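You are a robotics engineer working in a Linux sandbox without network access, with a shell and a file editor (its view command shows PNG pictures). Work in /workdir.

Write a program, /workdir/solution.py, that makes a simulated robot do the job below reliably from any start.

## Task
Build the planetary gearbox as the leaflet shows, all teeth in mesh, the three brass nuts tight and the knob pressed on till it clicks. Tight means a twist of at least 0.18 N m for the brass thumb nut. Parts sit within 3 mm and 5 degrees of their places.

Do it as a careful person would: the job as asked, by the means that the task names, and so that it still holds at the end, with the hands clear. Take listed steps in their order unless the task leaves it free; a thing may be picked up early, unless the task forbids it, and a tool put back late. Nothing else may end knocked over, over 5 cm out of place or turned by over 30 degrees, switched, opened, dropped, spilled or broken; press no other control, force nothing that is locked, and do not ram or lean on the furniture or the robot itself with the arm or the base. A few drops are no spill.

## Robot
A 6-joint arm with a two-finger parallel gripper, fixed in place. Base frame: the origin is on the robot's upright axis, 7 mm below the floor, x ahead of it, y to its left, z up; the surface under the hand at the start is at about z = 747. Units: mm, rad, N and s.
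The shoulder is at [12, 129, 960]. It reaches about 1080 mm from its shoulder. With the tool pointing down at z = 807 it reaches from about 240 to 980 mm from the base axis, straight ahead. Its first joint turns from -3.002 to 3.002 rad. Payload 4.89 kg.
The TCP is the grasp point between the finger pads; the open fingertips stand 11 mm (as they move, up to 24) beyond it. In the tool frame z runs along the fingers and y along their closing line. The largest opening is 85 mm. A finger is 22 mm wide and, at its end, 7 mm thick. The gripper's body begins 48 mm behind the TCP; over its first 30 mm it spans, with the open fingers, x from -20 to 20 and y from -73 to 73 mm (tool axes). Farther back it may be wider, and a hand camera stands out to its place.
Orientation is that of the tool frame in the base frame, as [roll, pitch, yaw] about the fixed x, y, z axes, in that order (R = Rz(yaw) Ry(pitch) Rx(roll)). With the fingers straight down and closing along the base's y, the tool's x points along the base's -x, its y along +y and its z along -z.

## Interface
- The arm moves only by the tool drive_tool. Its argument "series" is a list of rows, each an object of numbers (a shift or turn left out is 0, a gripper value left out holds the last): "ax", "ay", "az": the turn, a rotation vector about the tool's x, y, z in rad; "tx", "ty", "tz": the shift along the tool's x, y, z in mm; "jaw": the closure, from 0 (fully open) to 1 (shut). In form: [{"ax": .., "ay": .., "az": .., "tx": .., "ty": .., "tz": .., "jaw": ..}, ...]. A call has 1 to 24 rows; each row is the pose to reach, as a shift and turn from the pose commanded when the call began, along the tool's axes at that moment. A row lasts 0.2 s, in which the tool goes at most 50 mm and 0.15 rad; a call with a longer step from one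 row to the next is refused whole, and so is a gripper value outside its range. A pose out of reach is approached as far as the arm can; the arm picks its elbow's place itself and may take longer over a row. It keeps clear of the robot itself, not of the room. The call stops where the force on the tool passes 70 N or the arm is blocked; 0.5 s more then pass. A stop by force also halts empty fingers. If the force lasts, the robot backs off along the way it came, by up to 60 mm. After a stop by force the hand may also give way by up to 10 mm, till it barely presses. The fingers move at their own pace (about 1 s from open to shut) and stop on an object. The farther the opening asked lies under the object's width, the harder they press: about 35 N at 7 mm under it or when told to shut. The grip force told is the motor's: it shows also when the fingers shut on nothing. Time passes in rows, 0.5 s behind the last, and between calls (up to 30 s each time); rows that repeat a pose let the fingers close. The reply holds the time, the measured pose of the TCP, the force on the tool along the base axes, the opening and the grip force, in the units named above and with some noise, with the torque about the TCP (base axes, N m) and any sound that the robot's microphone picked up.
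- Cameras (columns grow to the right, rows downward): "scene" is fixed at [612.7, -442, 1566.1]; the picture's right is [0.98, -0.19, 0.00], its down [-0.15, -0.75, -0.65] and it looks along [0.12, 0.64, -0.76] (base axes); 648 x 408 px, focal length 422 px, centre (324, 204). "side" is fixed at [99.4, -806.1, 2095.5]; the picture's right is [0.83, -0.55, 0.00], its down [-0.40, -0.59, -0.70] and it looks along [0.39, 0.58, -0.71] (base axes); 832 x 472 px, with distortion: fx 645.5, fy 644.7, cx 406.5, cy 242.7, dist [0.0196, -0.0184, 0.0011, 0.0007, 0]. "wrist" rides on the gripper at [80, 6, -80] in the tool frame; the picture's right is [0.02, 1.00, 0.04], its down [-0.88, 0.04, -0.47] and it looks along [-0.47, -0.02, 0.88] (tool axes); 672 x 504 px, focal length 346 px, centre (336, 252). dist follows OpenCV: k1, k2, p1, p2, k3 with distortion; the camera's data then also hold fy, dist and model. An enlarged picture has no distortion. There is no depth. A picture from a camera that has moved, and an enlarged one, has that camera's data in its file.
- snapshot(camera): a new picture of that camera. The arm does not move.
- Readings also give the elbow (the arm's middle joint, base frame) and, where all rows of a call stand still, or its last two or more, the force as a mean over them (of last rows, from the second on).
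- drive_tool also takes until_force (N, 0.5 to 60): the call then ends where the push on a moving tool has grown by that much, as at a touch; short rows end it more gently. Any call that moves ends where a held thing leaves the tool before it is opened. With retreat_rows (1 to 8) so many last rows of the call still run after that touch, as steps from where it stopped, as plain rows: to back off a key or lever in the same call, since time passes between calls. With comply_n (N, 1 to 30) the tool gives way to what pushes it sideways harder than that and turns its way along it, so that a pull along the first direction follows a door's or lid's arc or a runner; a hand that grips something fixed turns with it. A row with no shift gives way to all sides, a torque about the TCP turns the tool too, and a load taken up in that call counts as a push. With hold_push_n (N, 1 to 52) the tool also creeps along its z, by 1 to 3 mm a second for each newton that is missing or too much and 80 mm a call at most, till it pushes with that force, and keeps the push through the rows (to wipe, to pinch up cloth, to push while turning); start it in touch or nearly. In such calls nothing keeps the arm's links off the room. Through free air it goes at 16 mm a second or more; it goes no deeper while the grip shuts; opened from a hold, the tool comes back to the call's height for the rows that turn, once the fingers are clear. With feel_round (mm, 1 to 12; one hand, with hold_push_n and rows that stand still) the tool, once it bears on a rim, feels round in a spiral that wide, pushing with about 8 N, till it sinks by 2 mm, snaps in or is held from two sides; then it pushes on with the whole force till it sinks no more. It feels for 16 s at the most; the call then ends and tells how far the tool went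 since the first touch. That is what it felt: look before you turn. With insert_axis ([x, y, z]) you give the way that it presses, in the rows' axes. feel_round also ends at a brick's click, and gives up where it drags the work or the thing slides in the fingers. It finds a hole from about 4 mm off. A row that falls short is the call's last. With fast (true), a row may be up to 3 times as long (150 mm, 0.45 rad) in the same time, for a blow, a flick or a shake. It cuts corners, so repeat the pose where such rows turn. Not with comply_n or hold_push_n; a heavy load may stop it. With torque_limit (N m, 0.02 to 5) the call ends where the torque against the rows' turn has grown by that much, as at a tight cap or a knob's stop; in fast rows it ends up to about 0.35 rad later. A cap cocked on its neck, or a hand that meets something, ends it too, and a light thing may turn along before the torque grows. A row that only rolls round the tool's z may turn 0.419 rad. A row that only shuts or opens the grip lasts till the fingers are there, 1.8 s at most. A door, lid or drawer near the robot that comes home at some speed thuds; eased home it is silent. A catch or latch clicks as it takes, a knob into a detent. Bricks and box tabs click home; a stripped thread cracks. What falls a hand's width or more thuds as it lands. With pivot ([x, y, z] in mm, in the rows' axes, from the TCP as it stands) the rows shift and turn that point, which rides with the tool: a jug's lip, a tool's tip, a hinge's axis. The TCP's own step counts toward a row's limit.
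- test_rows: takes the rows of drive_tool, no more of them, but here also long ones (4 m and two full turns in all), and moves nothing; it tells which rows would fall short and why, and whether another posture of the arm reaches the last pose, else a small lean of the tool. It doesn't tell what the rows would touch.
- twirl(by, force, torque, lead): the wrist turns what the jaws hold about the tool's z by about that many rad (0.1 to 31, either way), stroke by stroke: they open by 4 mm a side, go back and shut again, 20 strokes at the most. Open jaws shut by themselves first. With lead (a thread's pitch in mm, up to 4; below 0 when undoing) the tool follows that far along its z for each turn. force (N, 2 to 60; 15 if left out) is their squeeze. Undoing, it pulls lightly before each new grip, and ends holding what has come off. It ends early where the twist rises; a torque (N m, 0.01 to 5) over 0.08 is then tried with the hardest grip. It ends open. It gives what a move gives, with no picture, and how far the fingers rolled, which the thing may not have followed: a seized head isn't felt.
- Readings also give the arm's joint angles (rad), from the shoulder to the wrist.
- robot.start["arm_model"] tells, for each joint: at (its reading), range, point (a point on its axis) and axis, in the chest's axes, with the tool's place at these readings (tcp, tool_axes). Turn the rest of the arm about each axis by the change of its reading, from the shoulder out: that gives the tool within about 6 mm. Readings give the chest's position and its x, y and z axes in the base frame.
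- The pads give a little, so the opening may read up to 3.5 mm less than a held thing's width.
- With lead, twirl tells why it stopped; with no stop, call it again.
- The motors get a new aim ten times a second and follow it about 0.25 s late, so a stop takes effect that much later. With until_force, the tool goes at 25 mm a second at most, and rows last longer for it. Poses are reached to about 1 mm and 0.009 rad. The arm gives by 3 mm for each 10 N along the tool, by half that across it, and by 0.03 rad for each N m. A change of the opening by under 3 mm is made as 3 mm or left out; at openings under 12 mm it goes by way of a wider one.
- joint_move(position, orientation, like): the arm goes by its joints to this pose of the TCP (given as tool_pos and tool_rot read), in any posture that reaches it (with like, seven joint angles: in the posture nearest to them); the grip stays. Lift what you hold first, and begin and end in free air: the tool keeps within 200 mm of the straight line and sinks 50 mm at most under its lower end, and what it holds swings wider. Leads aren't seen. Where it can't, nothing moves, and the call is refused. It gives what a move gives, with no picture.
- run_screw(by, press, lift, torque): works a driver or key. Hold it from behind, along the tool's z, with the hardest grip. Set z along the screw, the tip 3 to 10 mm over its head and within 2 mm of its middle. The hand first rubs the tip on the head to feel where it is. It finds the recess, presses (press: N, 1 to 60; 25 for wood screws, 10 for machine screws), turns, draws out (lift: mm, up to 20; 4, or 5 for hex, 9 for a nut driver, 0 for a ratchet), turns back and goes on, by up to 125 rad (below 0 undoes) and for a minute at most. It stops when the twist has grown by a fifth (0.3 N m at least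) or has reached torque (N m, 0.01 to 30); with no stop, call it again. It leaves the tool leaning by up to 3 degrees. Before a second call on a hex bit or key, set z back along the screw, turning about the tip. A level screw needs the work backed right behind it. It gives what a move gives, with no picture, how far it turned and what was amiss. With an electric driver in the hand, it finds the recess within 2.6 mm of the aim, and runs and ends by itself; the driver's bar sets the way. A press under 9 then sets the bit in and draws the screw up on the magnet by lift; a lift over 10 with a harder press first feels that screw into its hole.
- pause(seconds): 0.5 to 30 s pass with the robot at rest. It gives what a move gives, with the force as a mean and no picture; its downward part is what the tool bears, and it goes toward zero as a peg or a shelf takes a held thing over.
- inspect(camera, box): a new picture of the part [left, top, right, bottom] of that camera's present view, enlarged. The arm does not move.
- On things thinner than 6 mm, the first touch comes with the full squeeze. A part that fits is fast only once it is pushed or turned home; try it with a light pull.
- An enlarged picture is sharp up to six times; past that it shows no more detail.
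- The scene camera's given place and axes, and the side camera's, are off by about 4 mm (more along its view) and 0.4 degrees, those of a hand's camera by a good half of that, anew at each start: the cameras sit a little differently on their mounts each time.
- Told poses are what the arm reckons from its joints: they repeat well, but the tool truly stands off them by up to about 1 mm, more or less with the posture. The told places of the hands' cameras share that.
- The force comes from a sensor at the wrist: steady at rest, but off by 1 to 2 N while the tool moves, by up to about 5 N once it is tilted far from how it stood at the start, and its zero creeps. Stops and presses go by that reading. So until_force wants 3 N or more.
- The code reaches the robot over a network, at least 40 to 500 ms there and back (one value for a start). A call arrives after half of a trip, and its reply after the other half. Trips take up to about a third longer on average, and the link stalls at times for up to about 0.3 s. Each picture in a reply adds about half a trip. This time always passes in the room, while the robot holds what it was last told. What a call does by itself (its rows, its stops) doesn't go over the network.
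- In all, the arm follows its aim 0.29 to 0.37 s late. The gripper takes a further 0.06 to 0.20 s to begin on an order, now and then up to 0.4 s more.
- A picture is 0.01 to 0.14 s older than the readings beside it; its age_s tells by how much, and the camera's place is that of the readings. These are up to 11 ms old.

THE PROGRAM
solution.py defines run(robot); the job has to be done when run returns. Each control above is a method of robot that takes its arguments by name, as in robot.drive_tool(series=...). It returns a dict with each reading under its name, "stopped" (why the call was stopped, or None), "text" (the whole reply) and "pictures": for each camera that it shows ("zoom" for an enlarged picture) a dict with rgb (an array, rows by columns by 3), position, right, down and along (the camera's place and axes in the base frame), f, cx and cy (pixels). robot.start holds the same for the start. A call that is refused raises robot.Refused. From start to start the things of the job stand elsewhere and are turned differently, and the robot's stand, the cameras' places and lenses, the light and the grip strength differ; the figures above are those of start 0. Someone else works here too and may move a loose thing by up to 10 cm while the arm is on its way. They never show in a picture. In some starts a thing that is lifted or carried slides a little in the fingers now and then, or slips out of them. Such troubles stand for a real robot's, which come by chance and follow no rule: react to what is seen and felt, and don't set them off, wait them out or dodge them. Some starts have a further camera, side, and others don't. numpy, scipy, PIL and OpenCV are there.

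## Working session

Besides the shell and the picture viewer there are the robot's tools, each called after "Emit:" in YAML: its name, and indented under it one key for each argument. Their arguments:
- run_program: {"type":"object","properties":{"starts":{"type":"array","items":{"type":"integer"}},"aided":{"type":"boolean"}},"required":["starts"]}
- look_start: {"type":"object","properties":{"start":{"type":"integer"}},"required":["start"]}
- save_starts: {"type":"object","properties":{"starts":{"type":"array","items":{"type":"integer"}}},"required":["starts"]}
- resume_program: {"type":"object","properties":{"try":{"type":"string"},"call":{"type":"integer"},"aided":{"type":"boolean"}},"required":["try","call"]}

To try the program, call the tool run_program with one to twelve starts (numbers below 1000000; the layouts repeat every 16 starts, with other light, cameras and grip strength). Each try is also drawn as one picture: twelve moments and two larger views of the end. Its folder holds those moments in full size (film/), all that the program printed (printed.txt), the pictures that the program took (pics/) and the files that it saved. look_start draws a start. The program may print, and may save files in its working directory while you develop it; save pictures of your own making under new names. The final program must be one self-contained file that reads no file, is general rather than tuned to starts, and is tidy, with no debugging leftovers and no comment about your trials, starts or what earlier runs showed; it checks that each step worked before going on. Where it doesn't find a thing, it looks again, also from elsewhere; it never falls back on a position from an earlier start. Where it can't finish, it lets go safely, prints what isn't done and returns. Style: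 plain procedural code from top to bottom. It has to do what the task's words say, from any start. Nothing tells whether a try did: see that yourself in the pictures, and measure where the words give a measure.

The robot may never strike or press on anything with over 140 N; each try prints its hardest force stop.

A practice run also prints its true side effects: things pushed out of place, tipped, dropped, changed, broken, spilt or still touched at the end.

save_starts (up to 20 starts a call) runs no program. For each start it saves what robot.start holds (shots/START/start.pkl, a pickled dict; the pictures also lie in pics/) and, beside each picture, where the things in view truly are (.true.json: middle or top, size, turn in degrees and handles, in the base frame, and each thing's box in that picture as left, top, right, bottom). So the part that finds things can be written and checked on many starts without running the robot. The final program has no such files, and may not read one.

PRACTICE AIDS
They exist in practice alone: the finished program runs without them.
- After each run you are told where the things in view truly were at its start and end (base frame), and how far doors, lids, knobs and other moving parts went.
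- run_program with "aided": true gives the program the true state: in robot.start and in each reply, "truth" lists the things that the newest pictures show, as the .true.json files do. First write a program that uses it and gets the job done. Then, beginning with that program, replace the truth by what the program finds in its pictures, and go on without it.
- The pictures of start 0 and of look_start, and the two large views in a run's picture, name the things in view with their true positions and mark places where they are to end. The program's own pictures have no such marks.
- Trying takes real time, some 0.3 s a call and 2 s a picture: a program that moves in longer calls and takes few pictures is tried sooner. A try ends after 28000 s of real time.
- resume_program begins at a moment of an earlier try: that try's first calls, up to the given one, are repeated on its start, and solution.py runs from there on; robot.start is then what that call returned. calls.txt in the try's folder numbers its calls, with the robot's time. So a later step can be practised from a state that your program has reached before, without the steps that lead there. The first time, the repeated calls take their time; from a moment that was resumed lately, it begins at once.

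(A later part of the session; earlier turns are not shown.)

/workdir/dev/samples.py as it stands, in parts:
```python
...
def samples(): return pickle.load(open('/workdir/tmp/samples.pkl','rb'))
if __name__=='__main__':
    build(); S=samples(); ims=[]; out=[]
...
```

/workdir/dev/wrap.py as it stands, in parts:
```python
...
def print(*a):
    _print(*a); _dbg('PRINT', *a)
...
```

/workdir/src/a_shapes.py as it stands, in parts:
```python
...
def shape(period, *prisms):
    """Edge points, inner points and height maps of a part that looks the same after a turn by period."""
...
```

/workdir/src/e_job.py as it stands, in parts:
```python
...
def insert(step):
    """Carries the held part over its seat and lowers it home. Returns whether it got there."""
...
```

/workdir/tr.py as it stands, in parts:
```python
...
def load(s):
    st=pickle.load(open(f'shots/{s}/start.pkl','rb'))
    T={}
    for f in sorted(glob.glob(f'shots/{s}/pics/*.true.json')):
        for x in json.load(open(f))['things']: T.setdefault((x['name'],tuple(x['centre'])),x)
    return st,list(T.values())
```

Emit:
run_program:
  starts: [4000,4001,4002,4003,4004,4005,4006,4007,4008,4009,4010,4011]

```text
start 4000: the program ran to its end; ended at 1255 s after 426 calls; force stops 0; side effects: none; picture: runs/029_start4000/film.png
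truly, at the start (base frame, mm): gearbox base middle [782.0, 184.0, 775.0], turned -166.0 degrees; ring gear middle [716.0, 368.0, 754.0], turned -80.0 degrees; sun gear middle [867.0, -109.0, 771.0], turned 48.0 degrees; planet gear middle [900.0, 481.0, 757.0], turned 95.0 degrees; planet gear middle [601.0, 541.0, 757.0], turned 101.0 degrees; planet gear middle [778.0, 509.0, 757.0], turned 169.0 degrees; planet carrier middle [900.0, 30.0, 751.0], turned 165.0 degrees; shaft bush middle [718.0, -134.0, 754.0], turned 102.0 degrees; brass thumb nut middle [775.0, 581.0, 754.0], turned 39.0 degrees; brass thumb nut middle [663.0, 91.0, 754.0], turned -145.0 degrees; brass thumb nut middle [867.0, -185.0, 754.0], turned 35.0 degrees; drive knob middle [707.0, 0.0, 760.0], turned 141.0 degrees; extruder cover middle [771.0, -288.0, 754.0], turned -114.0 degrees
truly, at the end (base frame, mm): gearbox base middle [782.0, 184.0, 775.0], turned -166.0 degrees; ring gear middle [782.0, 184.0, 771.0], turned -93.0 degrees; sun gear middle [782.0, 184.0, 788.0], turned 74.0 degrees; planet gear middle [791.0, 147.0, 774.0], turned -4.0 degrees; planet gear middle [745.0, 195.0, 774.0], turned 44.0 degrees; planet gear middle [809.0, 211.0, 774.0], turned -172.0 degrees; planet carrier middle [784.0, 175.0, 789.0], turned -166.0 degrees; shaft bush middle [782.0, 184.0, 794.0], turned 158.0 degrees; brass thumb nut middle [745.0, 195.0, 800.0], turned 114.0 degrees; brass thumb nut middle [791.0, 147.0, 800.0], turned 8.0 degrees; brass thumb nut middle [809.0, 211.0, 800.0], turned -145.0 degrees; drive knob middle [782.0, 184.0, 815.0], turned 135.0 degrees; leaflet middle [1104.0, 212.0, 872.0], turned -77.0 degrees
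The gearbox is built: teeth in mesh, nuts tight, knob clicked on.

start 4001: the program ran to its end; ended at 1170 s after 441 calls; force stops 0; side effects: none; picture: runs/029_start4001/film.png
truly, at the start (base frame, mm): gearbox base middle [812.0, 226.0, 777.0], turned 11.0 degrees; ring gear middle [742.0, 509.0, 753.0], turned -164.0 degrees; sun gear middle [951.0, 53.0, 772.0], turned -87.0 degrees; planet gear middle [635.0, 400.0, 757.0], turned -46.0 degrees; planet gear middle [928.0, 552.0, 757.0], turned -45.0 degrees; planet gear middle [645.0, -48.0, 757.0], turned 180.0 degrees; planet carrier middle [960.0, -116.0, 749.0], turned 17.0 degrees; shaft bush middle [823.0, 649.0, 753.0], turned -8.0 degrees; brass thumb nut middle [862.0, 13.0, 753.0], turned 26.0 degrees; brass thumb nut middle [827.0, -84.0, 753.0], turned 166.0 degrees; brass thumb nut middle [634.0, 529.0, 753.0], turned -141.0 degrees; drive knob middle [578.0, 298.0, 759.0], turned 68.0 degrees
truly, at the end (base frame, mm): gearbox base middle [812.0, 226.0, 777.0], turned 11.0 degrees; ring gear middle [812.0, 227.0, 772.0], turned -159.0 degrees; sun gear middle [812.0, 226.0, 791.0], turned -68.0 degrees; planet gear middle [804.0, 269.0, 776.0], turned 20.0 degrees; planet gear middle [853.0, 212.0, 776.0], turned -100.0 degrees; planet gear middle [779.0, 198.0, 776.0], turned -124.0 degrees; planet carrier middle [822.0, 223.0, 792.0], turned -109.0 degrees; shaft bush middle [812.0, 227.0, 798.0], turned -71.0 degrees; brass thumb nut middle [804.0, 269.0, 805.0], turned -100.0 degrees; brass thumb nut middle [779.0, 198.0, 805.0], turned 51.0 degrees; brass thumb nut middle [853.0, 212.0, 805.0], turned 47.0 degrees; drive knob middle [812.0, 226.0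, 822.0], turned 53.0 degrees; leaflet middle [1108.0, 173.0, 870.0], turned -88.0 degrees
The gearbox is built: teeth in mesh, nuts tight, knob clicked on.

start 4002: the program ran to its end; ended at 1334 s after 506 calls; force stops 0; side effects: none; picture: runs/029_start4002/film.png
truly, at the start (base frame, mm): gearbox base middle [771.0, 107.0, 774.0], turned -82.0 degrees; ring gear middle [803.0, 325.0, 753.0], turned -76.0 degrees; sun gear middle [661.0, -236.0, 770.0], turned -159.0 degrees; planet gear middle [498.0, -25.0, 757.0], turned -81.0 degrees; planet gear middle [654.0, 383.0, 757.0], turned -10.0 degrees; planet gear middle [858.0, -260.0, 757.0], turned -114.0 degrees; planet carrier middle [779.0, -111.0, 750.0], turned 100.0 degrees; shaft bush middle [573.0, -31.0, 753.0], turned 117.0 degrees; brass thumb nut middle [473.0, 289.0, 754.0], turned 16.0 degrees; brass thumb nut middle [647.0, 94.0, 754.0], turned 176.0 degrees; brass thumb nut middle [645.0, 296.0, 754.0], turned 96.0 degrees; drive knob middle [960.0, 382.0, 759.0], turned -137.0 degrees; extruder cover middle [649.0, -366.0, 753.0], turned -61.0 degrees; extruder body middle [675.0, -542.0, 754.0], turned -82.0 degrees
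truly, at the end (base frame, mm): gearbox base middle [759.0, 114.0, 774.0], turned -78.0 degrees; ring gear middle [759.0, 114.0, 770.0], turned -96.0 degrees; sun gear middle [760.0, 114.0, 787.0], turned -123.0 degrees; planet gear middle [733.0, 143.0, 774.0], turned -120.0 degrees; planet gear middle [797.0, 122.0, 774.0], turned -26.0 degrees; planet gear middle [748.0, 78.0, 774.0], turned -24.0 degrees; planet carrier middle [757.0, 105.0, 788.0], turned 162.0 degrees; shaft bush middle [760.0, 114.0, 794.0], turned 129.0 degrees; brass thumb nut middle [748.0, 78.0, 800.0], turned 150.0 degrees; brass thumb nut middle [797.0, 122.0, 800.0], turned -26.0 degrees; brass thumb nut middle [734.0, 143.0, 800.0], turned 174.0 degrees; drive knob middle [760.0, 114.0, 814.0], turned 176.0 degrees; leaflet middle [1016.0, 20.0, 889.0], turned -96.0 degrees
The gearbox is built: teeth in mesh, nuts tight, knob clicked on.

start 4003: the program ran to its end; ended at 1157 s after 425 calls; force stops 0; side effects: none; picture: runs/029_start4003/film.png
truly, at the start (base frame, mm): gearbox base middle [631.0, 152.0, 767.0], turned -178.0 degrees; ring gear middle [675.0, 367.0, 747.0], turned -81.0 degrees; sun gear middle [792.0, 246.0, 763.0], turned 36.0 degrees; planet gear middle [472.0, -152.0, 750.0], turned 71.0 degrees; planet gear middle [680.0, 519.0, 750.0], turned 110.0 degrees; planet gear middle [775.0, 508.0, 750.0], turned -61.0 degrees; planet carrier middle [743.0, -30.0, 744.0], turned -146.0 degrees; shaft bush middle [658.0, -33.0, 747.0], turned -64.0 degrees; brass thumb nut middle [748.0, -238.0, 747.0], turned -95.0 degrees; brass thumb nut middle [854.0, 465.0, 747.0], turned 41.0 degrees; brass thumb nut middle [850.0, 162.0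, 747.0], turned 132.0 degrees; drive knob middle [480.0, 40.0, 752.0], turned -131.0 degrees
truly, at the end (base frame, mm): gearbox base middle [631.0, 152.0, 767.0], turned -178.0 degrees; ring gear middle [631.0, 152.0, 763.0], turned -97.0 degrees; sun gear middle [631.0, 152.0, 780.0], turned 32.0 degrees; planet gear middle [632.0, 114.0, 767.0], turned 175.0 degrees; planet gear middle [663.0, 172.0, 767.0], turned 104.0 degrees; planet gear middle [597.0, 169.0, 767.0], turned -136.0 degrees; planet carrier middle [639.0, 157.0, 781.0], turned -58.0 degrees; shaft bush middle [631.0, 152.0, 786.0], turned -31.0 degrees; brass thumb nut middle [598.0, 169.0, 792.0], turned -2.0 degrees; brass thumb nut middle [663.0, 172.0, 792.0], turned 89.0 degrees; brass thumb nut middle [632.0, 114.0, 792.0], turned -171.0 degrees; drive knob middle [631.0, 152.0, 807.0], turned -87.0 degrees; leaflet middle [1023.0, 50.0, 880.0], turned -89.0 degrees
The gearbox is built: teeth in mesh, nuts tight, knob clicked on.

start 4004: the program ran to its end; ended at 1249 s after 397 calls; force stops 0; side effects: none; picture: runs/029_start4004/film.png
truly, at the start (base frame, mm): gearbox base middle [606.0, -26.0, 770.0], turned 165.0 degrees; ring gear middle [673.0, 227.0, 749.0], turned -87.0 degrees; sun gear middle [746.0, -384.0, 766.0], turned -7.0 degrees; planet gear middle [821.0, 119.0, 752.0], turned 90.0 degrees; planet gear middle [684.0, 358.0, 752.0], turned -95.0 degrees; planet gear middle [503.0, 256.0, 752.0], turned -136.0 degrees; planet carrier middle [720.0, -218.0, 746.0], turned -31.0 degrees; shaft bush middle [468.0, -334.0, 749.0], turned -82.0 degrees; brass thumb nut middle [605.0, 391.0, 749.0], turned 89.0 degrees; brass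 thumb nut middle [584.0, -139.0, 749.0], turned 73.0 degrees; brass thumb nut middle [780.0, -9.0, 749.0], turned -105.0 degrees; drive knob middle [672.0, -367.0, 755.0], turned 46.0 degrees
truly, at the end (base frame, mm): gearbox base middle [606.0, -25.0, 770.0], turned 165.0 degrees; ring gear middle [606.0, -26.0, 766.0], turned -109.0 degrees; sun gear middle [606.0, -26.0, 783.0], turned 26.0 degrees; planet gear middle [596.0, -62.0, 769.0], turned 150.0 degrees; planet gear middle [579.0, 2.0, 769.0], turned -162.0 degrees; planet gear middle [644.0, -16.0, 769.0], turned -139.0 degrees; planet carrier middle [600.0, -18.0, 784.0], turned 45.0 degrees; shaft bush middle [607.0, -26.0, 789.0], turned -22.0 degrees; brass thumb nut middle [579.0, 2.0, 796.0], turned 25.0 degrees; brass thumb nut middle [596.0, -63.0, 796.0], turned 44.0 degrees; brass thumb nut middle [644.0, -16.0, 796.0], turned -137.0 degrees; drive knob middle [606.0, -26.0, 810.0], turned 87.0 degrees; leaflet middle [989.0, 40.0, 876.0], turned -84.0 degrees
The gearbox is built: teeth in mesh, nuts tight, knob clicked on.

start 4005: the program ran to its end; ended at 1297 s after 414 calls; force stops 0; side effects: none; picture: runs/029_start4005/film.png
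truly, at the start (base frame, mm): gearbox base middle [676.0, 144.0, 777.0], turned -97.0 degrees; ring gear middle [646.0, 349.0, 754.0], turned -94.0 degrees; sun gear middle [583.0, -173.0, 772.0], turned -143.0 degrees; planet gear middle [805.0, 428.0, 758.0], turned 109.0 degrees; planet gear middle [454.0, 282.0, 758.0], turned 6.0 degrees; planet gear middle [486.0, 107.0, 758.0], turned 171.0 degrees; planet carrier middle [794.0, -41.0, 751.0], turned -111.0 degrees; shaft bush middle [440.0, 365.0, 754.0], turned -124.0 degrees; brass thumb nut middle [427.0, 492.0, 755.0], turned 14.0 degrees; brass thumb nut middle [491.0, 201.0, 755.0], turned 17.0 degrees; brass thumb nut middle [691.0, -203.0, 755.0], turned -121.0 degrees; drive knob middle [803.0, 105.0, 760.0], turned -65.0 degrees
truly, at the end (base frame, mm): gearbox base middle [676.0, 144.0, 777.0], turned -97.0 degrees; ring gear middle [676.0, 144.0, 773.0], turned -139.0 degrees; sun gear middle [676.0, 144.0, 791.0], turned -115.0 degrees; planet gear middle [651.0, 111.0, 776.0], turned 128.0 degrees; planet gear middle [659.0, 182.0, 776.0], turned -89.0 degrees; planet gear middle [717.0, 139.0, 776.0], turned 151.0 degrees; planet carrier middle [686.0, 143.0, 792.0], turned -97.0 degrees; shaft bush middle [676.0, 144.0, 798.0], turned -176.0 degrees; brass thumb nut middle [651.0, 111.0, 805.0], turned -66.0 degrees; brass thumb nut middle [717.0, 139.0, 805.0], turned -35.0 degrees; brass thumb nut middle [659.0, 183.0, 805.0], turned -116.0 degrees; drive knob middle [676.0, 144.0, 821.0], turned -55.0 degrees; leaflet middle [987.0, 95.0, 870.0], turned -92.0 degrees
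The gearbox is built: teeth in mesh, nuts tight, knob clicked on.

start 4006: the program ran to its end; ended at 1086 s after 377 calls; force stops 0; side effects: none; picture: runs/029_start4006/film.png
truly, at the start (base frame, mm): gearbox base middle [748.0, 210.0, 763.0], turned -74.0 degrees; ring gear middle [608.0, 493.0, 739.0], turned 177.0 degrees; sun gear middle [708.0, 49.0, 758.0], turned -136.0 degrees; planet gear middle [540.0, 642.0, 743.0], turned 95.0 degrees; planet gear middle [830.0, 26.0, 743.0], turned -66.0 degrees; planet gear middle [552.0, 264.0, 743.0], turned -13.0 degrees; planet carrier middle [872.0, -130.0, 735.0], turned 91.0 degrees; shaft bush middle [856.0, 364.0, 739.0], turned -15.0 degrees; brass thumb nut middle [809.0, 483.0, 740.0], turned -153.0 degrees; brass thumb nut middle [774.0, 424.0, 740.0], turned 43.0 degrees; brass thumb nut middle [574.0, 31.0, 740.0], turned 175.0 degrees; drive knob middle [641.0, -84.0, 745.0], turned -23.0 degrees; extruder cover middle [740.0, -259.0, 738.0], turned -78.0 degrees
truly, at the end (base frame, mm): gearbox base middle [748.0, 210.0, 763.0], turned -74.0 degrees; ring gear middle [748.0, 210.0, 758.0], turned 136.0 degrees; sun gear middle [748.0, 210.0, 777.0], turned -104.0 degrees; planet gear middle [738.0, 169.0, 762.0], turned 111.0 degrees; planet gear middle [717.0, 239.0, 762.0], turned -104.0 degrees; planet gear middle [789.0, 222.0, 762.0], turned -33.0 degrees; planet carrier middle [746.0, 200.0, 778.0], turned 166.0 degrees; shaft bush middle [748.0, 210.0, 784.0], turned -26.0 degrees; brass thumb nut middle [738.0, 169.0, 791.0], turned -133.0 degrees; brass thumb nut middle [789.0, 222.0, 791.0], turned 49.0 degrees; brass thumb nut middle [717.0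, 240.0, 791.0], turned -157.0 degrees; drive knob middle [748.0, 210.0, 807.0], turned 15.0 degrees; leaflet middle [1057.0, 235.0, 865.0], turned -99.0 degrees
The gearbox is built: teeth in mesh, nuts tight, knob clicked on.

start 4007: the program ran to its end; ended at 964 s after 381 calls; force stops 0; side effects: none; picture: runs/029_start4007/film.png
truly, at the start (base frame, mm): gearbox base middle [733.0, 73.0, 766.0], turned -100.0 degrees; ring gear middle [597.0, 301.0, 744.0], turned -147.0 degrees; sun gear middle [610.0, -66.0, 762.0], turned 120.0 degrees; planet gear middle [887.0, 365.0, 748.0], turned 66.0 degrees; planet gear middle [746.0, 374.0, 748.0], turned 130.0 degrees; planet gear middle [627.0, -166.0, 748.0], turned 14.0 degrees; planet carrier middle [903.0, -255.0, 741.0], turned -39.0 degrees; shaft bush middle [704.0, -154.0, 744.0], turned 2.0 degrees; brass thumb nut middle [701.0, -231.0, 745.0], turned -98.0 degrees; brass thumb nut middle [826.0, 331.0, 745.0], turned -107.0 degrees; brass thumb nut middle [805.0, 282.0, 745.0], turned -162.0 degrees; drive knob middle [735.0, -91.0, 750.0], turned 1.0 degrees
truly, at the end (base frame, mm): gearbox base middle [733.0, 74.0, 766.0], turned -100.0 degrees; ring gear middle [733.0, 74.0, 762.0], turned 167.0 degrees; sun gear middle [733.0, 73.0, 779.0], turned 121.0 degrees; planet gear middle [707.0, 44.0, 765.0], turned 101.0 degrees; planet gear middle [719.0, 110.0, 765.0], turned 29.0 degrees; planet gear middle [772.0, 67.0, 765.0], turned 5.0 degrees; planet carrier middle [729.0, 83.0, 780.0], turned 21.0 degrees; shaft bush middle [733.0, 73.0, 786.0], turned 7.0 degrees; brass thumb nut middle [708.0, 43.0, 792.0], turned -175.0 degrees; brass thumb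 nut middle [719.0, 110.0, 792.0], turned 143.0 degrees; brass thumb nut middle [772.0, 67.0, 792.0], turned 84.0 degrees; drive knob middle [733.0, 73.0, 807.0], turned 1.0 degrees; leaflet middle [1046.0, 92.0, 865.0], turned -85.0 degrees
The gearbox is built: teeth in mesh, nuts tight, knob clicked on.

start 4008: the program ran to its end; ended at 1282 s after 426 calls; force stops 0; side effects: none; picture: runs/029_start4008/film.png
truly, at the start (base frame, mm): gearbox base middle [700.0, 155.0, 776.0], turned -1.0 degrees; ring gear middle [678.0, 347.0, 754.0], turned -24.0 degrees; sun gear middle [806.0, 26.0, 771.0], turned -11.0 degrees; planet gear middle [417.0, -26.0, 758.0], turned 80.0 degrees; planet gear middle [837.0, 451.0, 758.0], turned 70.0 degrees; planet gear middle [831.0, -276.0, 758.0], turned 97.0 degrees; planet carrier middle [603.0, 0.0, 751.0], turned -157.0 degrees; shaft bush middle [414.0, 337.0, 754.0], turned 61.0 degrees; brass thumb nut middle [567.0, -278.0, 755.0], turned -140.0 degrees; brass thumb nut middle [732.0, -10.0, 755.0], turned 169.0 degrees; brass thumb nut middle [534.0, 123.0, 755.0], turned -93.0 degrees; drive knob middle [969.0, 360.0, 760.0], turned 117.0 degrees
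truly, at the end (base frame, mm): gearbox base middle [700.0, 155.0, 776.0], turned -1.0 degrees; ring gear middle [700.0, 155.0, 772.0], turned -27.0 degrees; sun gear middle [700.0, 155.0, 789.0], turned -16.0 degrees; planet gear middle [666.0, 136.0, 775.0], turned 125.0 degrees; planet gear middle [701.0, 195.0, 775.0], turned 125.0 degrees; planet gear middle [734.0, 135.0, 775.0], turned 77.0 degrees; planet carrier middle [691.0, 150.0, 790.0], turned 119.0 degrees; shaft bush middle [700.0, 155.0, 795.0], turned -14.0 degrees; brass thumb nut middle [734.0, 135.0, 802.0], turned 153.0 degrees; brass thumb nut middle [700.0, 194.0, 802.0], turned 129.0 degrees; brass thumb nut middle [666.0, 136.0, 802.0], turned 165.0 degrees; drive knob middle [700.0, 155.0, 817.0], turned 104.0 degrees; leaflet middle [982.0, 43.0, 879.0], turned -84.0 degrees
The gearbox is built: teeth in mesh, nuts tight, knob clicked on.

start 4009: the program ran to its end; ended at 923 s after 371 calls; force stops 0; side effects: none; picture: runs/029_start4009/film.png
truly, at the start (base frame, mm): gearbox base middle [818.0, -1.0, 761.0], turned -85.0 degrees; ring gear middle [608.0, 188.0, 739.0], turned -46.0 degrees; sun gear middle [615.0, -67.0, 756.0], turned -91.0 degrees; planet gear middle [763.0, 373.0, 742.0], turned -15.0 degrees; planet gear middle [822.0, 133.0, 742.0], turned 92.0 degrees; planet gear middle [679.0, -198.0, 742.0], turned 166.0 degrees; planet carrier middle [776.0, -254.0, 736.0], turned -51.0 degrees; shaft bush middle [783.0, -349.0, 739.0], turned 45.0 degrees; brass thumb nut middle [1005.0, 284.0, 740.0], turned 179.0 degrees; brass thumb nut middle [837.0, 336.0, 740.0], turned 139.0 degrees; brass thumb nut middle [847.0, -141.0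, 740.0], turned -7.0 degrees; drive knob middle [805.0, -124.0, 745.0], turned -51.0 degrees
truly, at the end (base frame, mm): gearbox base middle [818.0, -1.0, 761.0], turned -87.0 degrees; ring gear middle [818.0, -2.0, 756.0], turned -70.0 degrees; sun gear middle [818.0, -1.0, 773.0], turned -102.0 degrees; planet gear middle [801.0, -36.0, 760.0], turned 15.0 degrees; planet gear middle [857.0, 1.0, 760.0], turned 87.0 degrees; planet gear middle [797.0, 31.0, 760.0], turned 135.0 degrees; planet carrier middle [828.0, 0.0, 775.0], turned -87.0 degrees; shaft bush middle [818.0, -1.0, 780.0], turned 78.0 degrees; brass thumb nut middle [800.0, -36.0, 786.0], turned -174.0 degrees; brass thumb nut middle [797.0, 31.0, 786.0], turned 116.0 degrees; brass thumb nut middle [857.0, 1.0, 786.0], turned -12.0 degrees; drive knob middle [818.0, -1.0, 801.0], turned -40.0 degrees; leaflet middle [1051.0, -28.0, 871.0], turned -95.0 degrees
The gearbox is built: teeth in mesh, nuts tight, knob clicked on.

start 4010: the program ran to its end; ended at 1201 s after 420 calls; force stops 0; side effects: none; picture: runs/029_start4010/film.png
truly, at the start (base frame, mm): gearbox base middle [768.0, 119.0, 768.0], turned -96.0 degrees; ring gear middle [740.0, 332.0, 745.0], turned -96.0 degrees; sun gear middle [560.0, 204.0, 763.0], turned -63.0 degrees; planet gear middle [671.0, -152.0, 748.0], turned 79.0 degrees; planet gear middle [787.0, -44.0, 748.0], turned -1.0 degrees; planet gear middle [554.0, 94.0, 748.0], turned -126.0 degrees; planet carrier middle [806.0, -201.0, 741.0], turned 117.0 degrees; shaft bush middle [643.0, -23.0, 745.0], turned -161.0 degrees; brass thumb nut middle [838.0, 389.0, 745.0], turned -122.0 degrees; brass thumb nut middle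 [510.0, 444.0, 745.0], turned 172.0 degrees; brass thumb nut middle [776.0, 471.0, 745.0], turned 27.0 degrees; drive knob middle [602.0, 443.0, 751.0], turned -135.0 degrees
truly, at the end (base frame, mm): gearbox base middle [768.0, 119.0, 768.0], turned -96.0 degrees; ring gear middle [769.0, 119.0, 763.0], turned -138.0 degrees; sun gear middle [768.0, 119.0, 782.0], turned -85.0 degrees; planet gear middle [743.0, 85.0, 767.0], turned 128.0 degrees; planet gear middle [811.0, 114.0, 767.0], turned -15.0 degrees; planet gear middle [751.0, 157.0, 767.0], turned 153.0 degrees; planet carrier middle [762.0, 110.0, 783.0], turned 144.0 degrees; shaft bush middle [768.0, 119.0, 789.0], turned -167.0 degrees; brass thumb nut middle [810.0, 114.0, 796.0], turned 79.0 degrees; brass thumb nut middle [743.0, 85.0, 796.0], turned 38.0 degrees; brass thumb nut middle [751.0, 157.0, 796.0], turned -87.0 degrees; drive knob middle [768.0, 119.0, 812.0], turned -143.0 degrees; leaflet middle [1004.0, 192.0, 862.0], turned -80.0 degrees
The gearbox is built: teeth in mesh, nuts tight, knob clicked on.

start 4011: the program ran to its end; ended at 1234 s after 454 calls; force stops 0; side effects: none; picture: runs/029_start4011/film.png
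truly, at the start (base frame, mm): gearbox base middle [676.0, 265.0, 761.0], turned 102.0 degrees; ring gear middle [584.0, 483.0, 738.0], turned -85.0 degrees; sun gear middle [622.0, -111.0, 756.0], turned -46.0 degrees; planet gear middle [753.0, 507.0, 742.0], turned -124.0 degrees; planet gear middle [620.0, 665.0, 742.0], turned 23.0 degrees; planet gear middle [467.0, 192.0, 742.0], turned -156.0 degrees; planet carrier middle [510.0, 12.0, 734.0], turned 175.0 degrees; shaft bush middle [525.0, 103.0, 738.0], turned 138.0 degrees; brass thumb nut middle [707.0, 132.0, 739.0], turned 76.0 degrees; brass thumb nut middle [502.0, -79.0, 739.0], turned 86.0 degrees; brass thumb nut middle [504.0, 627.0, 739.0], turned -108.0 degrees; drive knob middle [484.0, 728.0, 744.0], turned -80.0 degrees
truly, at the end (base frame, mm): gearbox base middle [676.0, 265.0, 761.0], turned 102.0 degrees; ring gear middle [677.0, 265.0, 757.0], turned -104.0 degrees; sun gear middle [677.0, 265.0, 775.0], turned -5.0 degrees; planet gear middle [704.0, 233.0, 760.0], turned 156.0 degrees; planet gear middle [690.0, 305.0, 760.0], turned 60.0 degrees; planet gear middle [635.0, 256.0, 760.0], turned 179.0 degrees; planet carrier middle [684.0, 256.0, 777.0], turned -139.0 degrees; shaft bush middle [677.0, 264.0, 782.0], turned -165.0 degrees; brass thumb nut middle [635.0, 256.0, 789.0], turned -71.0 degrees; brass thumb nut middle [704.0, 233.0, 789.0], turned -44.0 degrees; brass thumb nut middle [689.0, 304.0, 789.0], turned 66.0 degrees; drive knob middle [677.0, 265.0, 805.0], turned -123.0 degrees; leaflet middle [940.0, 231.0, 873.0], turned -85.0 degrees
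The gearbox is built: teeth in mesh, nuts tight, knob clicked on.
```

```bash
cd /workdir
ls runs/029_start4002 runs/029_start4002/film; head -5 runs/029_start4002/calls.txt | cut -c1-300; sed -n 300,310p runs/029_start4002/calls.txt | cut -c1-300; cat runs/029_start40*/calls.txt | sed -E 's/[0-9.\-]+/N/g' | cut -c1-120 | sort | uniq -c | sort -rn | head -30
```

```text
runs/029_start4002:
calls.txt
film
film.png
pics
printed.txt
solution.py

runs/029_start4002/film:
00_0s.png
01_45s.png
02_67s.png
03_112s.png
04_161s.png
05_204s.png
06_289s.png
07_468s.png
08_755s.png
09_1065s.png
10_1198s.png
11_1334s.png
1 3.1 s drive_tool
2 3.2 s snapshot
3 8.5 s drive_tool
4 8.6 s inspect
5 18.8 s drive_tool
300 822.2 s drive_tool
301 822.3 s inspect
302 824.2 s drive_tool
303 824.3 s inspect
304 828.0 s drive_tool
305 828.1 s inspect
306 828.3 s inspect
307 833.5 s drive_tool
308 833.6 s inspect
309 833.8 s inspect
310 837.2 s drive_tool
   3558 N N s drive_tool
   1298 N N s inspect
    102 N N s twirl
     80 N N s snapshot
```

View /workdir/runs/029_start4002/film.png

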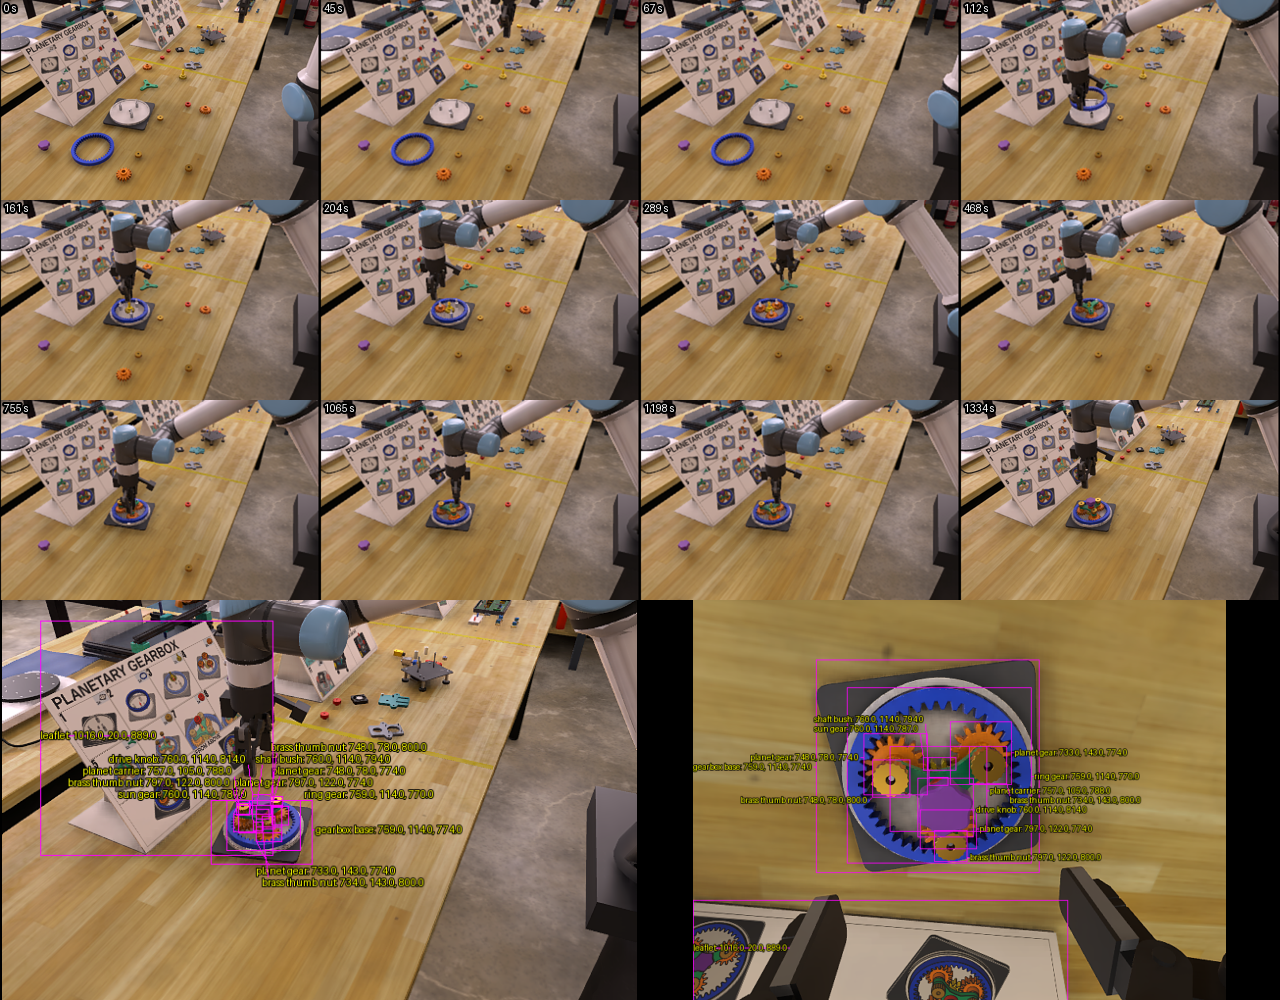

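```bash
cd /workdir && cat dev/pics.py; ls runs/029_start4002/pics | head -8; ls runs/029_start4002/pics | wc -l; for r in runs/029_start40*; do echo -n "$(basename $r): "; awk '$4=="snapshot"{printf "S%s ",$1} $4=="twirl"{printf "t%s ",$1}' $r/calls.txt; echo; done
```

```text
exec(open('/workdir/dev/log.py').read())
import os
class Pics:
    def __init__(s,run):
        s.run=run; s.s=int(run.split('start')[1]); s.d=f'/workdir/runs/{run}/pics/'
        s.names=sorted(os.path.basename(f)[:-4] for f in glob.glob(s.d+'*.png') if 'wrist' in f or 'zoom' in f)
        st=pickle.load(open(f'/workdir/shots/{s.s%16}/start.pkl','rb'))
        tool=shift(*st['tool_pos']); tool[:3,:3]=Rotation.from_euler('xyz',st['tool_rot']).as_matrix()
        sh=np.array(st['arm_model']['point'][0])+st['chest position']; s.mount=inverse(hand(sh*[1,1,0]+520*heading(.05)+[0,0,1092],.05))@view_of(s.raw(s.names[1]))['told']
        s.k,s.b=kb(s.s%16); s.truth=[(NAMES[t['name']],np.array(t['centre'])) for t in load(s.s%16)[1] if t['name'] in NAMES]
        now.update(scale=s.k,bench=s.b,camera_error=np.eye(4),built={},loose=[],shoulder=sh,mount=s.mount)
    def raw(s,n):
        p=json.load(open(s.d+n+'.json')); p['rgb']=cv2.imread(s.d+n+'.png')[...,::-1].copy(); return p
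    def view(s,n,opening=0):
        if isinstance(n,int): n=[m for m in s.names if int(m[:3])==n][0]
        v=view_of(s.raw(n)); return tones(dict(v,tool=v['told']@inverse(s.mount),opening=opening))
000_scene.json
000_scene.png
000_side.json
000_side.png
000_wrist.json
000_wrist.png
002_wrist.json
002_wrist.png
264
029_start4000: S2 S15 S29 S35 S38 t226 t229 t236 t285 t294 t296 t350 t353 t355 
029_start4001: S2 S14 S23 S30 S37 S41 t228 t234 t291 t293 t345 t347 
029_start4002: S2 S14 S26 S31 S34 t198 t202 t205 t252 t256 t259 t285 t318 t356 t396 t405 t413 
029_start4003: S2 S17 S31 S35 S38 S61 S137 t228 t232 t239 t281 t284 t287 S321 t342 t345 t354 
029_start4004: S2 S16 S27 S32 S34 S36 S38 t199 t202 t204 t257 t261 t266 t321 t323 t325 
029_start4005: S2 S14 S27 S31 t184 t187 t215 t217 t238 t242 t269 t278 S293 t325 t327 t354 t360 
029_start4006: S2 S14 S27 S33 S38 t196 t198 t202 t246 t250 t255 t297 t306 t310 
029_start4007: S2 S16 S31 S33 S35 t199 t201 t244 t248 t301 t306 
029_start4008: S2 S14 S26 S30 S33 S36 S38 S40 S42 S44 S46 S49 S51 S53 S55 S57 t235 t237 t289 t291 t336 t338 
029_start4009: S2 S17 S29 S33 S36 t196 t198 t242 t247 t301 t304 
029_start4010: S2 S14 S25 S28 S33 S191 t213 t215 t224 t280 t286 t289 t334 t341 t347 
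029_start4011: S2 S15 S29 S33 S37 S89 t219 t221 t223 S262 t307 t309 t312 t363 t372 t379 
```

```bash
cd /workdir && cat > dev/timeline.py <<'E'
import sys, json, glob, os
run, a, b = sys.argv[1], int(sys.argv[2]), int(sys.argv[3])
d=f'/workdir/runs/{run}/'
out=[]
for l in open(d+'calls.txt'):
    n,t,_,name=l.split()[:4]; n=int(n)
    if not a<=n<=b: continue
    if name=='drive_tool': out.append('.'); continue
    f=glob.glob(d+f'pics/{n:03d}_*.json')
    if f:
        p=json.load(open(f[0])); out.append(f" [{n} {name[0]} {float(t):.0f}s {[round(v) for v in p['position']]}]")
    else: out.append(f" [{n} {name} {float(t):.0f}s]")
print(''.join(out))
E
python3 dev/timeline.py 029_start4002 180 506
```

```text
 [180 i 313s [721, 0, 945]]. [182 inspect 316s].... [187 inspect 322s]. [189 inspect 325s] [190 i 326s [679, 60, 944]]....... [198 twirl 401s]... [202 t 468s [722, 98, 934]].. [205 twirl 516s].................. [224 i 539s [736, 79, 937]]. [226 inspect 542s]. [228 inspect 545s].... [233 inspect 550s]. [235 inspect 554s] [236 inspect 554s]............... [252 twirl 639s]... [256 twirl 706s].. [259 twirl 755s].................. [278 inspect 778s]. [280 inspect 780s]. [282 inspect 782s].. [285 twirl 801s]............... [301 inspect 822s]. [303 inspect 824s]. [305 inspect 828s] [306 inspect 828s]. [308 inspect 834s] [309 inspect 834s]. [311 inspect 837s] [312 inspect 838s]. [314 inspect 850s]... [318 twirl 870s].............. [333 inspect 890s]. [335 inspect 892s]. [337 inspect 896s] [338 inspect 896s]. [340 inspect 902s] [341 inspect 902s]. [343 inspect 905s] [344 i 906s [666, 120, 943]]. [346 i 918s [690, 93, 943]]......... [356 twirl 946s]................ [373 inspect 968s]. [375 inspect 972s]. [377 i 974s [663, 120, 943]].... [382 i 980s [745, 33, 938]]. [384 inspect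 985s] [385 i 985s [718, 175, 938]].......... [396 twirl 1065s]........ [405 twirl 1138s]....... [413 twirl 1192s].......................... [440 inspect 1227s]. [442 inspect 1230s]. [444 inspect 1232s].... [449 inspect 1238s]. [451 inspect 1242s] [452 inspect 1242s]......... [462 inspect 1260s] [463 inspect 1260s]. [465 inspect 1263s]. [467 inspect 1267s].... [472 inspect 1273s]..... [478 inspect 1285s]. [480 inspect 1288s]. [482 inspect 1292s].... [487 inspect 1298s]. [489 inspect 1301s] [490 i 1302s [671, 66, 943]]............. [504 inspect 1331s]..
```

```bash
cd /workdir && ls runs/029_start4002/pics | grep png | tr '\n' ' '
```

```text
000_scene.png 000_side.png 000_wrist.png 002_wrist.png 005_zoom.png 008_zoom.png 011_zoom.png 014_zoom.png 017_zoom.png 020_wrist.png 021_zoom.png 022_zoom.png 024_zoom.png 025_zoom.png 027_zoom.png 028_zoom.png 029_zoom.png 030_zoom.png 032_zoom.png 033_zoom.png 035_wrist.png 036_zoom.png 038_zoom.png 039_zoom.png 042_wrist.png 043_zoom.png 045_wrist.png 046_zoom.png 049_zoom.png 050_zoom.png 053_zoom.png 054_zoom.png 056_zoom.png 057_zoom.png 060_zoom.png 062_zoom.png 068_zoom.png 071_zoom.png 072_zoom.png 081_zoom.png 084_zoom.png 087_zoom.png 092_zoom.png 095_zoom.png 096_zoom.png 111_zoom.png 112_zoom.png 113_zoom.png 115_zoom.png 118_zoom.png 123_zoom.png 126_zoom.png 127_zoom.png 140_zoom.png 142_zoom.png 143_zoom.png 145_zoom.png 147_zoom.png 153_zoom.png 155_zoom.png 156_zoom.png 164_zoom.png 165_zoom.png 166_zoom.png 169_zoom.png 171_zoom.png 176_zoom.png 179_zoom.png 180_zoom.png 190_zoom.png 192_zoom.png 195_zoom.png 200_zoom.png 202_zoom.png 203_zoom.png 211_zoom.png 213_zoom.png 215_zoom.png 221_zoom.png 223_zoom.png 224_zoom.png 261_zoom.png 263_zoom.png 266_zoom.png 271_zoom.png 273_zoom.png 274_zoom.png 320_zoom.png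 322_zoom.png 324_zoom.png 344_zoom.png 346_zoom.png 348_zoom.png 349_zoom.png 351_zoom.png 352_zoom.png 354_zoom.png 355_zoom.png 358_zoom.png 377_zoom.png 379_zoom.png 382_zoom.png 383_zoom.png 385_zoom.png 386_zoom.png 388_zoom.png 389_zoom.png 391_zoom.png 419_zoom.png 421_zoom.png 423_zoom.png 428_zoom.png 430_zoom.png 431_zoom.png 490_zoom.png 492_zoom.png 494_zoom.png 499_zoom.png 501_zoom.png 502_zoom.png 512_zoom.png 513_zoom.png 516_zoom.png 518_zoom.png 523_zoom.png 529_zoom.png 531_zoom.png 533_zoom.png 538_zoom.png 540_zoom.png 541_zoom.png 556_zoom.png 
```

```bash
cd /workdir && cat > dev/timeline.py <<'E'
import sys, json, glob, os, cv2, numpy as np
def table(run):
    d=f'/workdir/runs/{run}/'
    pics=sorted(f for f in glob.glob(d+'pics/*.png') if not os.path.basename(f).startswith('000'))
    calls=[(int(l.split()[0]),float(l.split()[1]),l.split()[3]) for l in open(d+'calls.txt')]
    shots=[c[0] for c in calls if c[2] in('inspect','snapshot')]
    assert len(shots)==len(pics),(len(shots),len(pics))
    return calls,dict(zip(shots,pics))
def montage(items,out,cols=4,w=400):
    tiles=[]
    for label,f in items:
        im=cv2.imread(f); s=min(w/im.shape[1],0.75*w/im.shape[0]); im=cv2.resize(im,None,fx=s,fy=s,interpolation=cv2.INTER_AREA)
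        t=np.zeros((int(.75*w),w,3),np.uint8); t[:im.shape[0],:im.shape[1]]=im[:t.shape[0],:w]
        cv2.putText(t,label,(4,18),0,.55,(0,0,0),3); cv2.putText(t,label,(4,18),0,.55,(255,255,255),1); tiles.append(t)
    while len(tiles)%cols: tiles.append(0*tiles[0])
    cv2.imwrite(out,np.vstack([np.hstack(tiles[i:i+cols]) for i in range(0,len(tiles),cols)]))
if __name__=='__main__':
    run,a,b=sys.argv[1],int(sys.argv[2]),int(sys.argv[3])
    calls,pics=table(run); out=[]
    for n,t,name in calls:
        if not a<=n<=b: continue
        if name=='drive_tool': out.append('.')
        elif n in pics: out.append(f"[{n}{name[0]} {','.join(str(round(v)) for v in json.load(open(pics[n][:-3]+'json'))['position'])}]")
        else: out.append(f'[{n} {name}]')
    print(''.join(out))
E
python3 - <<'E'
import sys; sys.path.insert(0,'/workdir/dev')
from timeline import *
c,p=table('029_start4002')
montage([(str(n),p[n]) for n in (189,224,235,278,280,282,301,303,314,333,346,373)],'/workdir/tmp/m.png')
E
```

```text
(no output)
```

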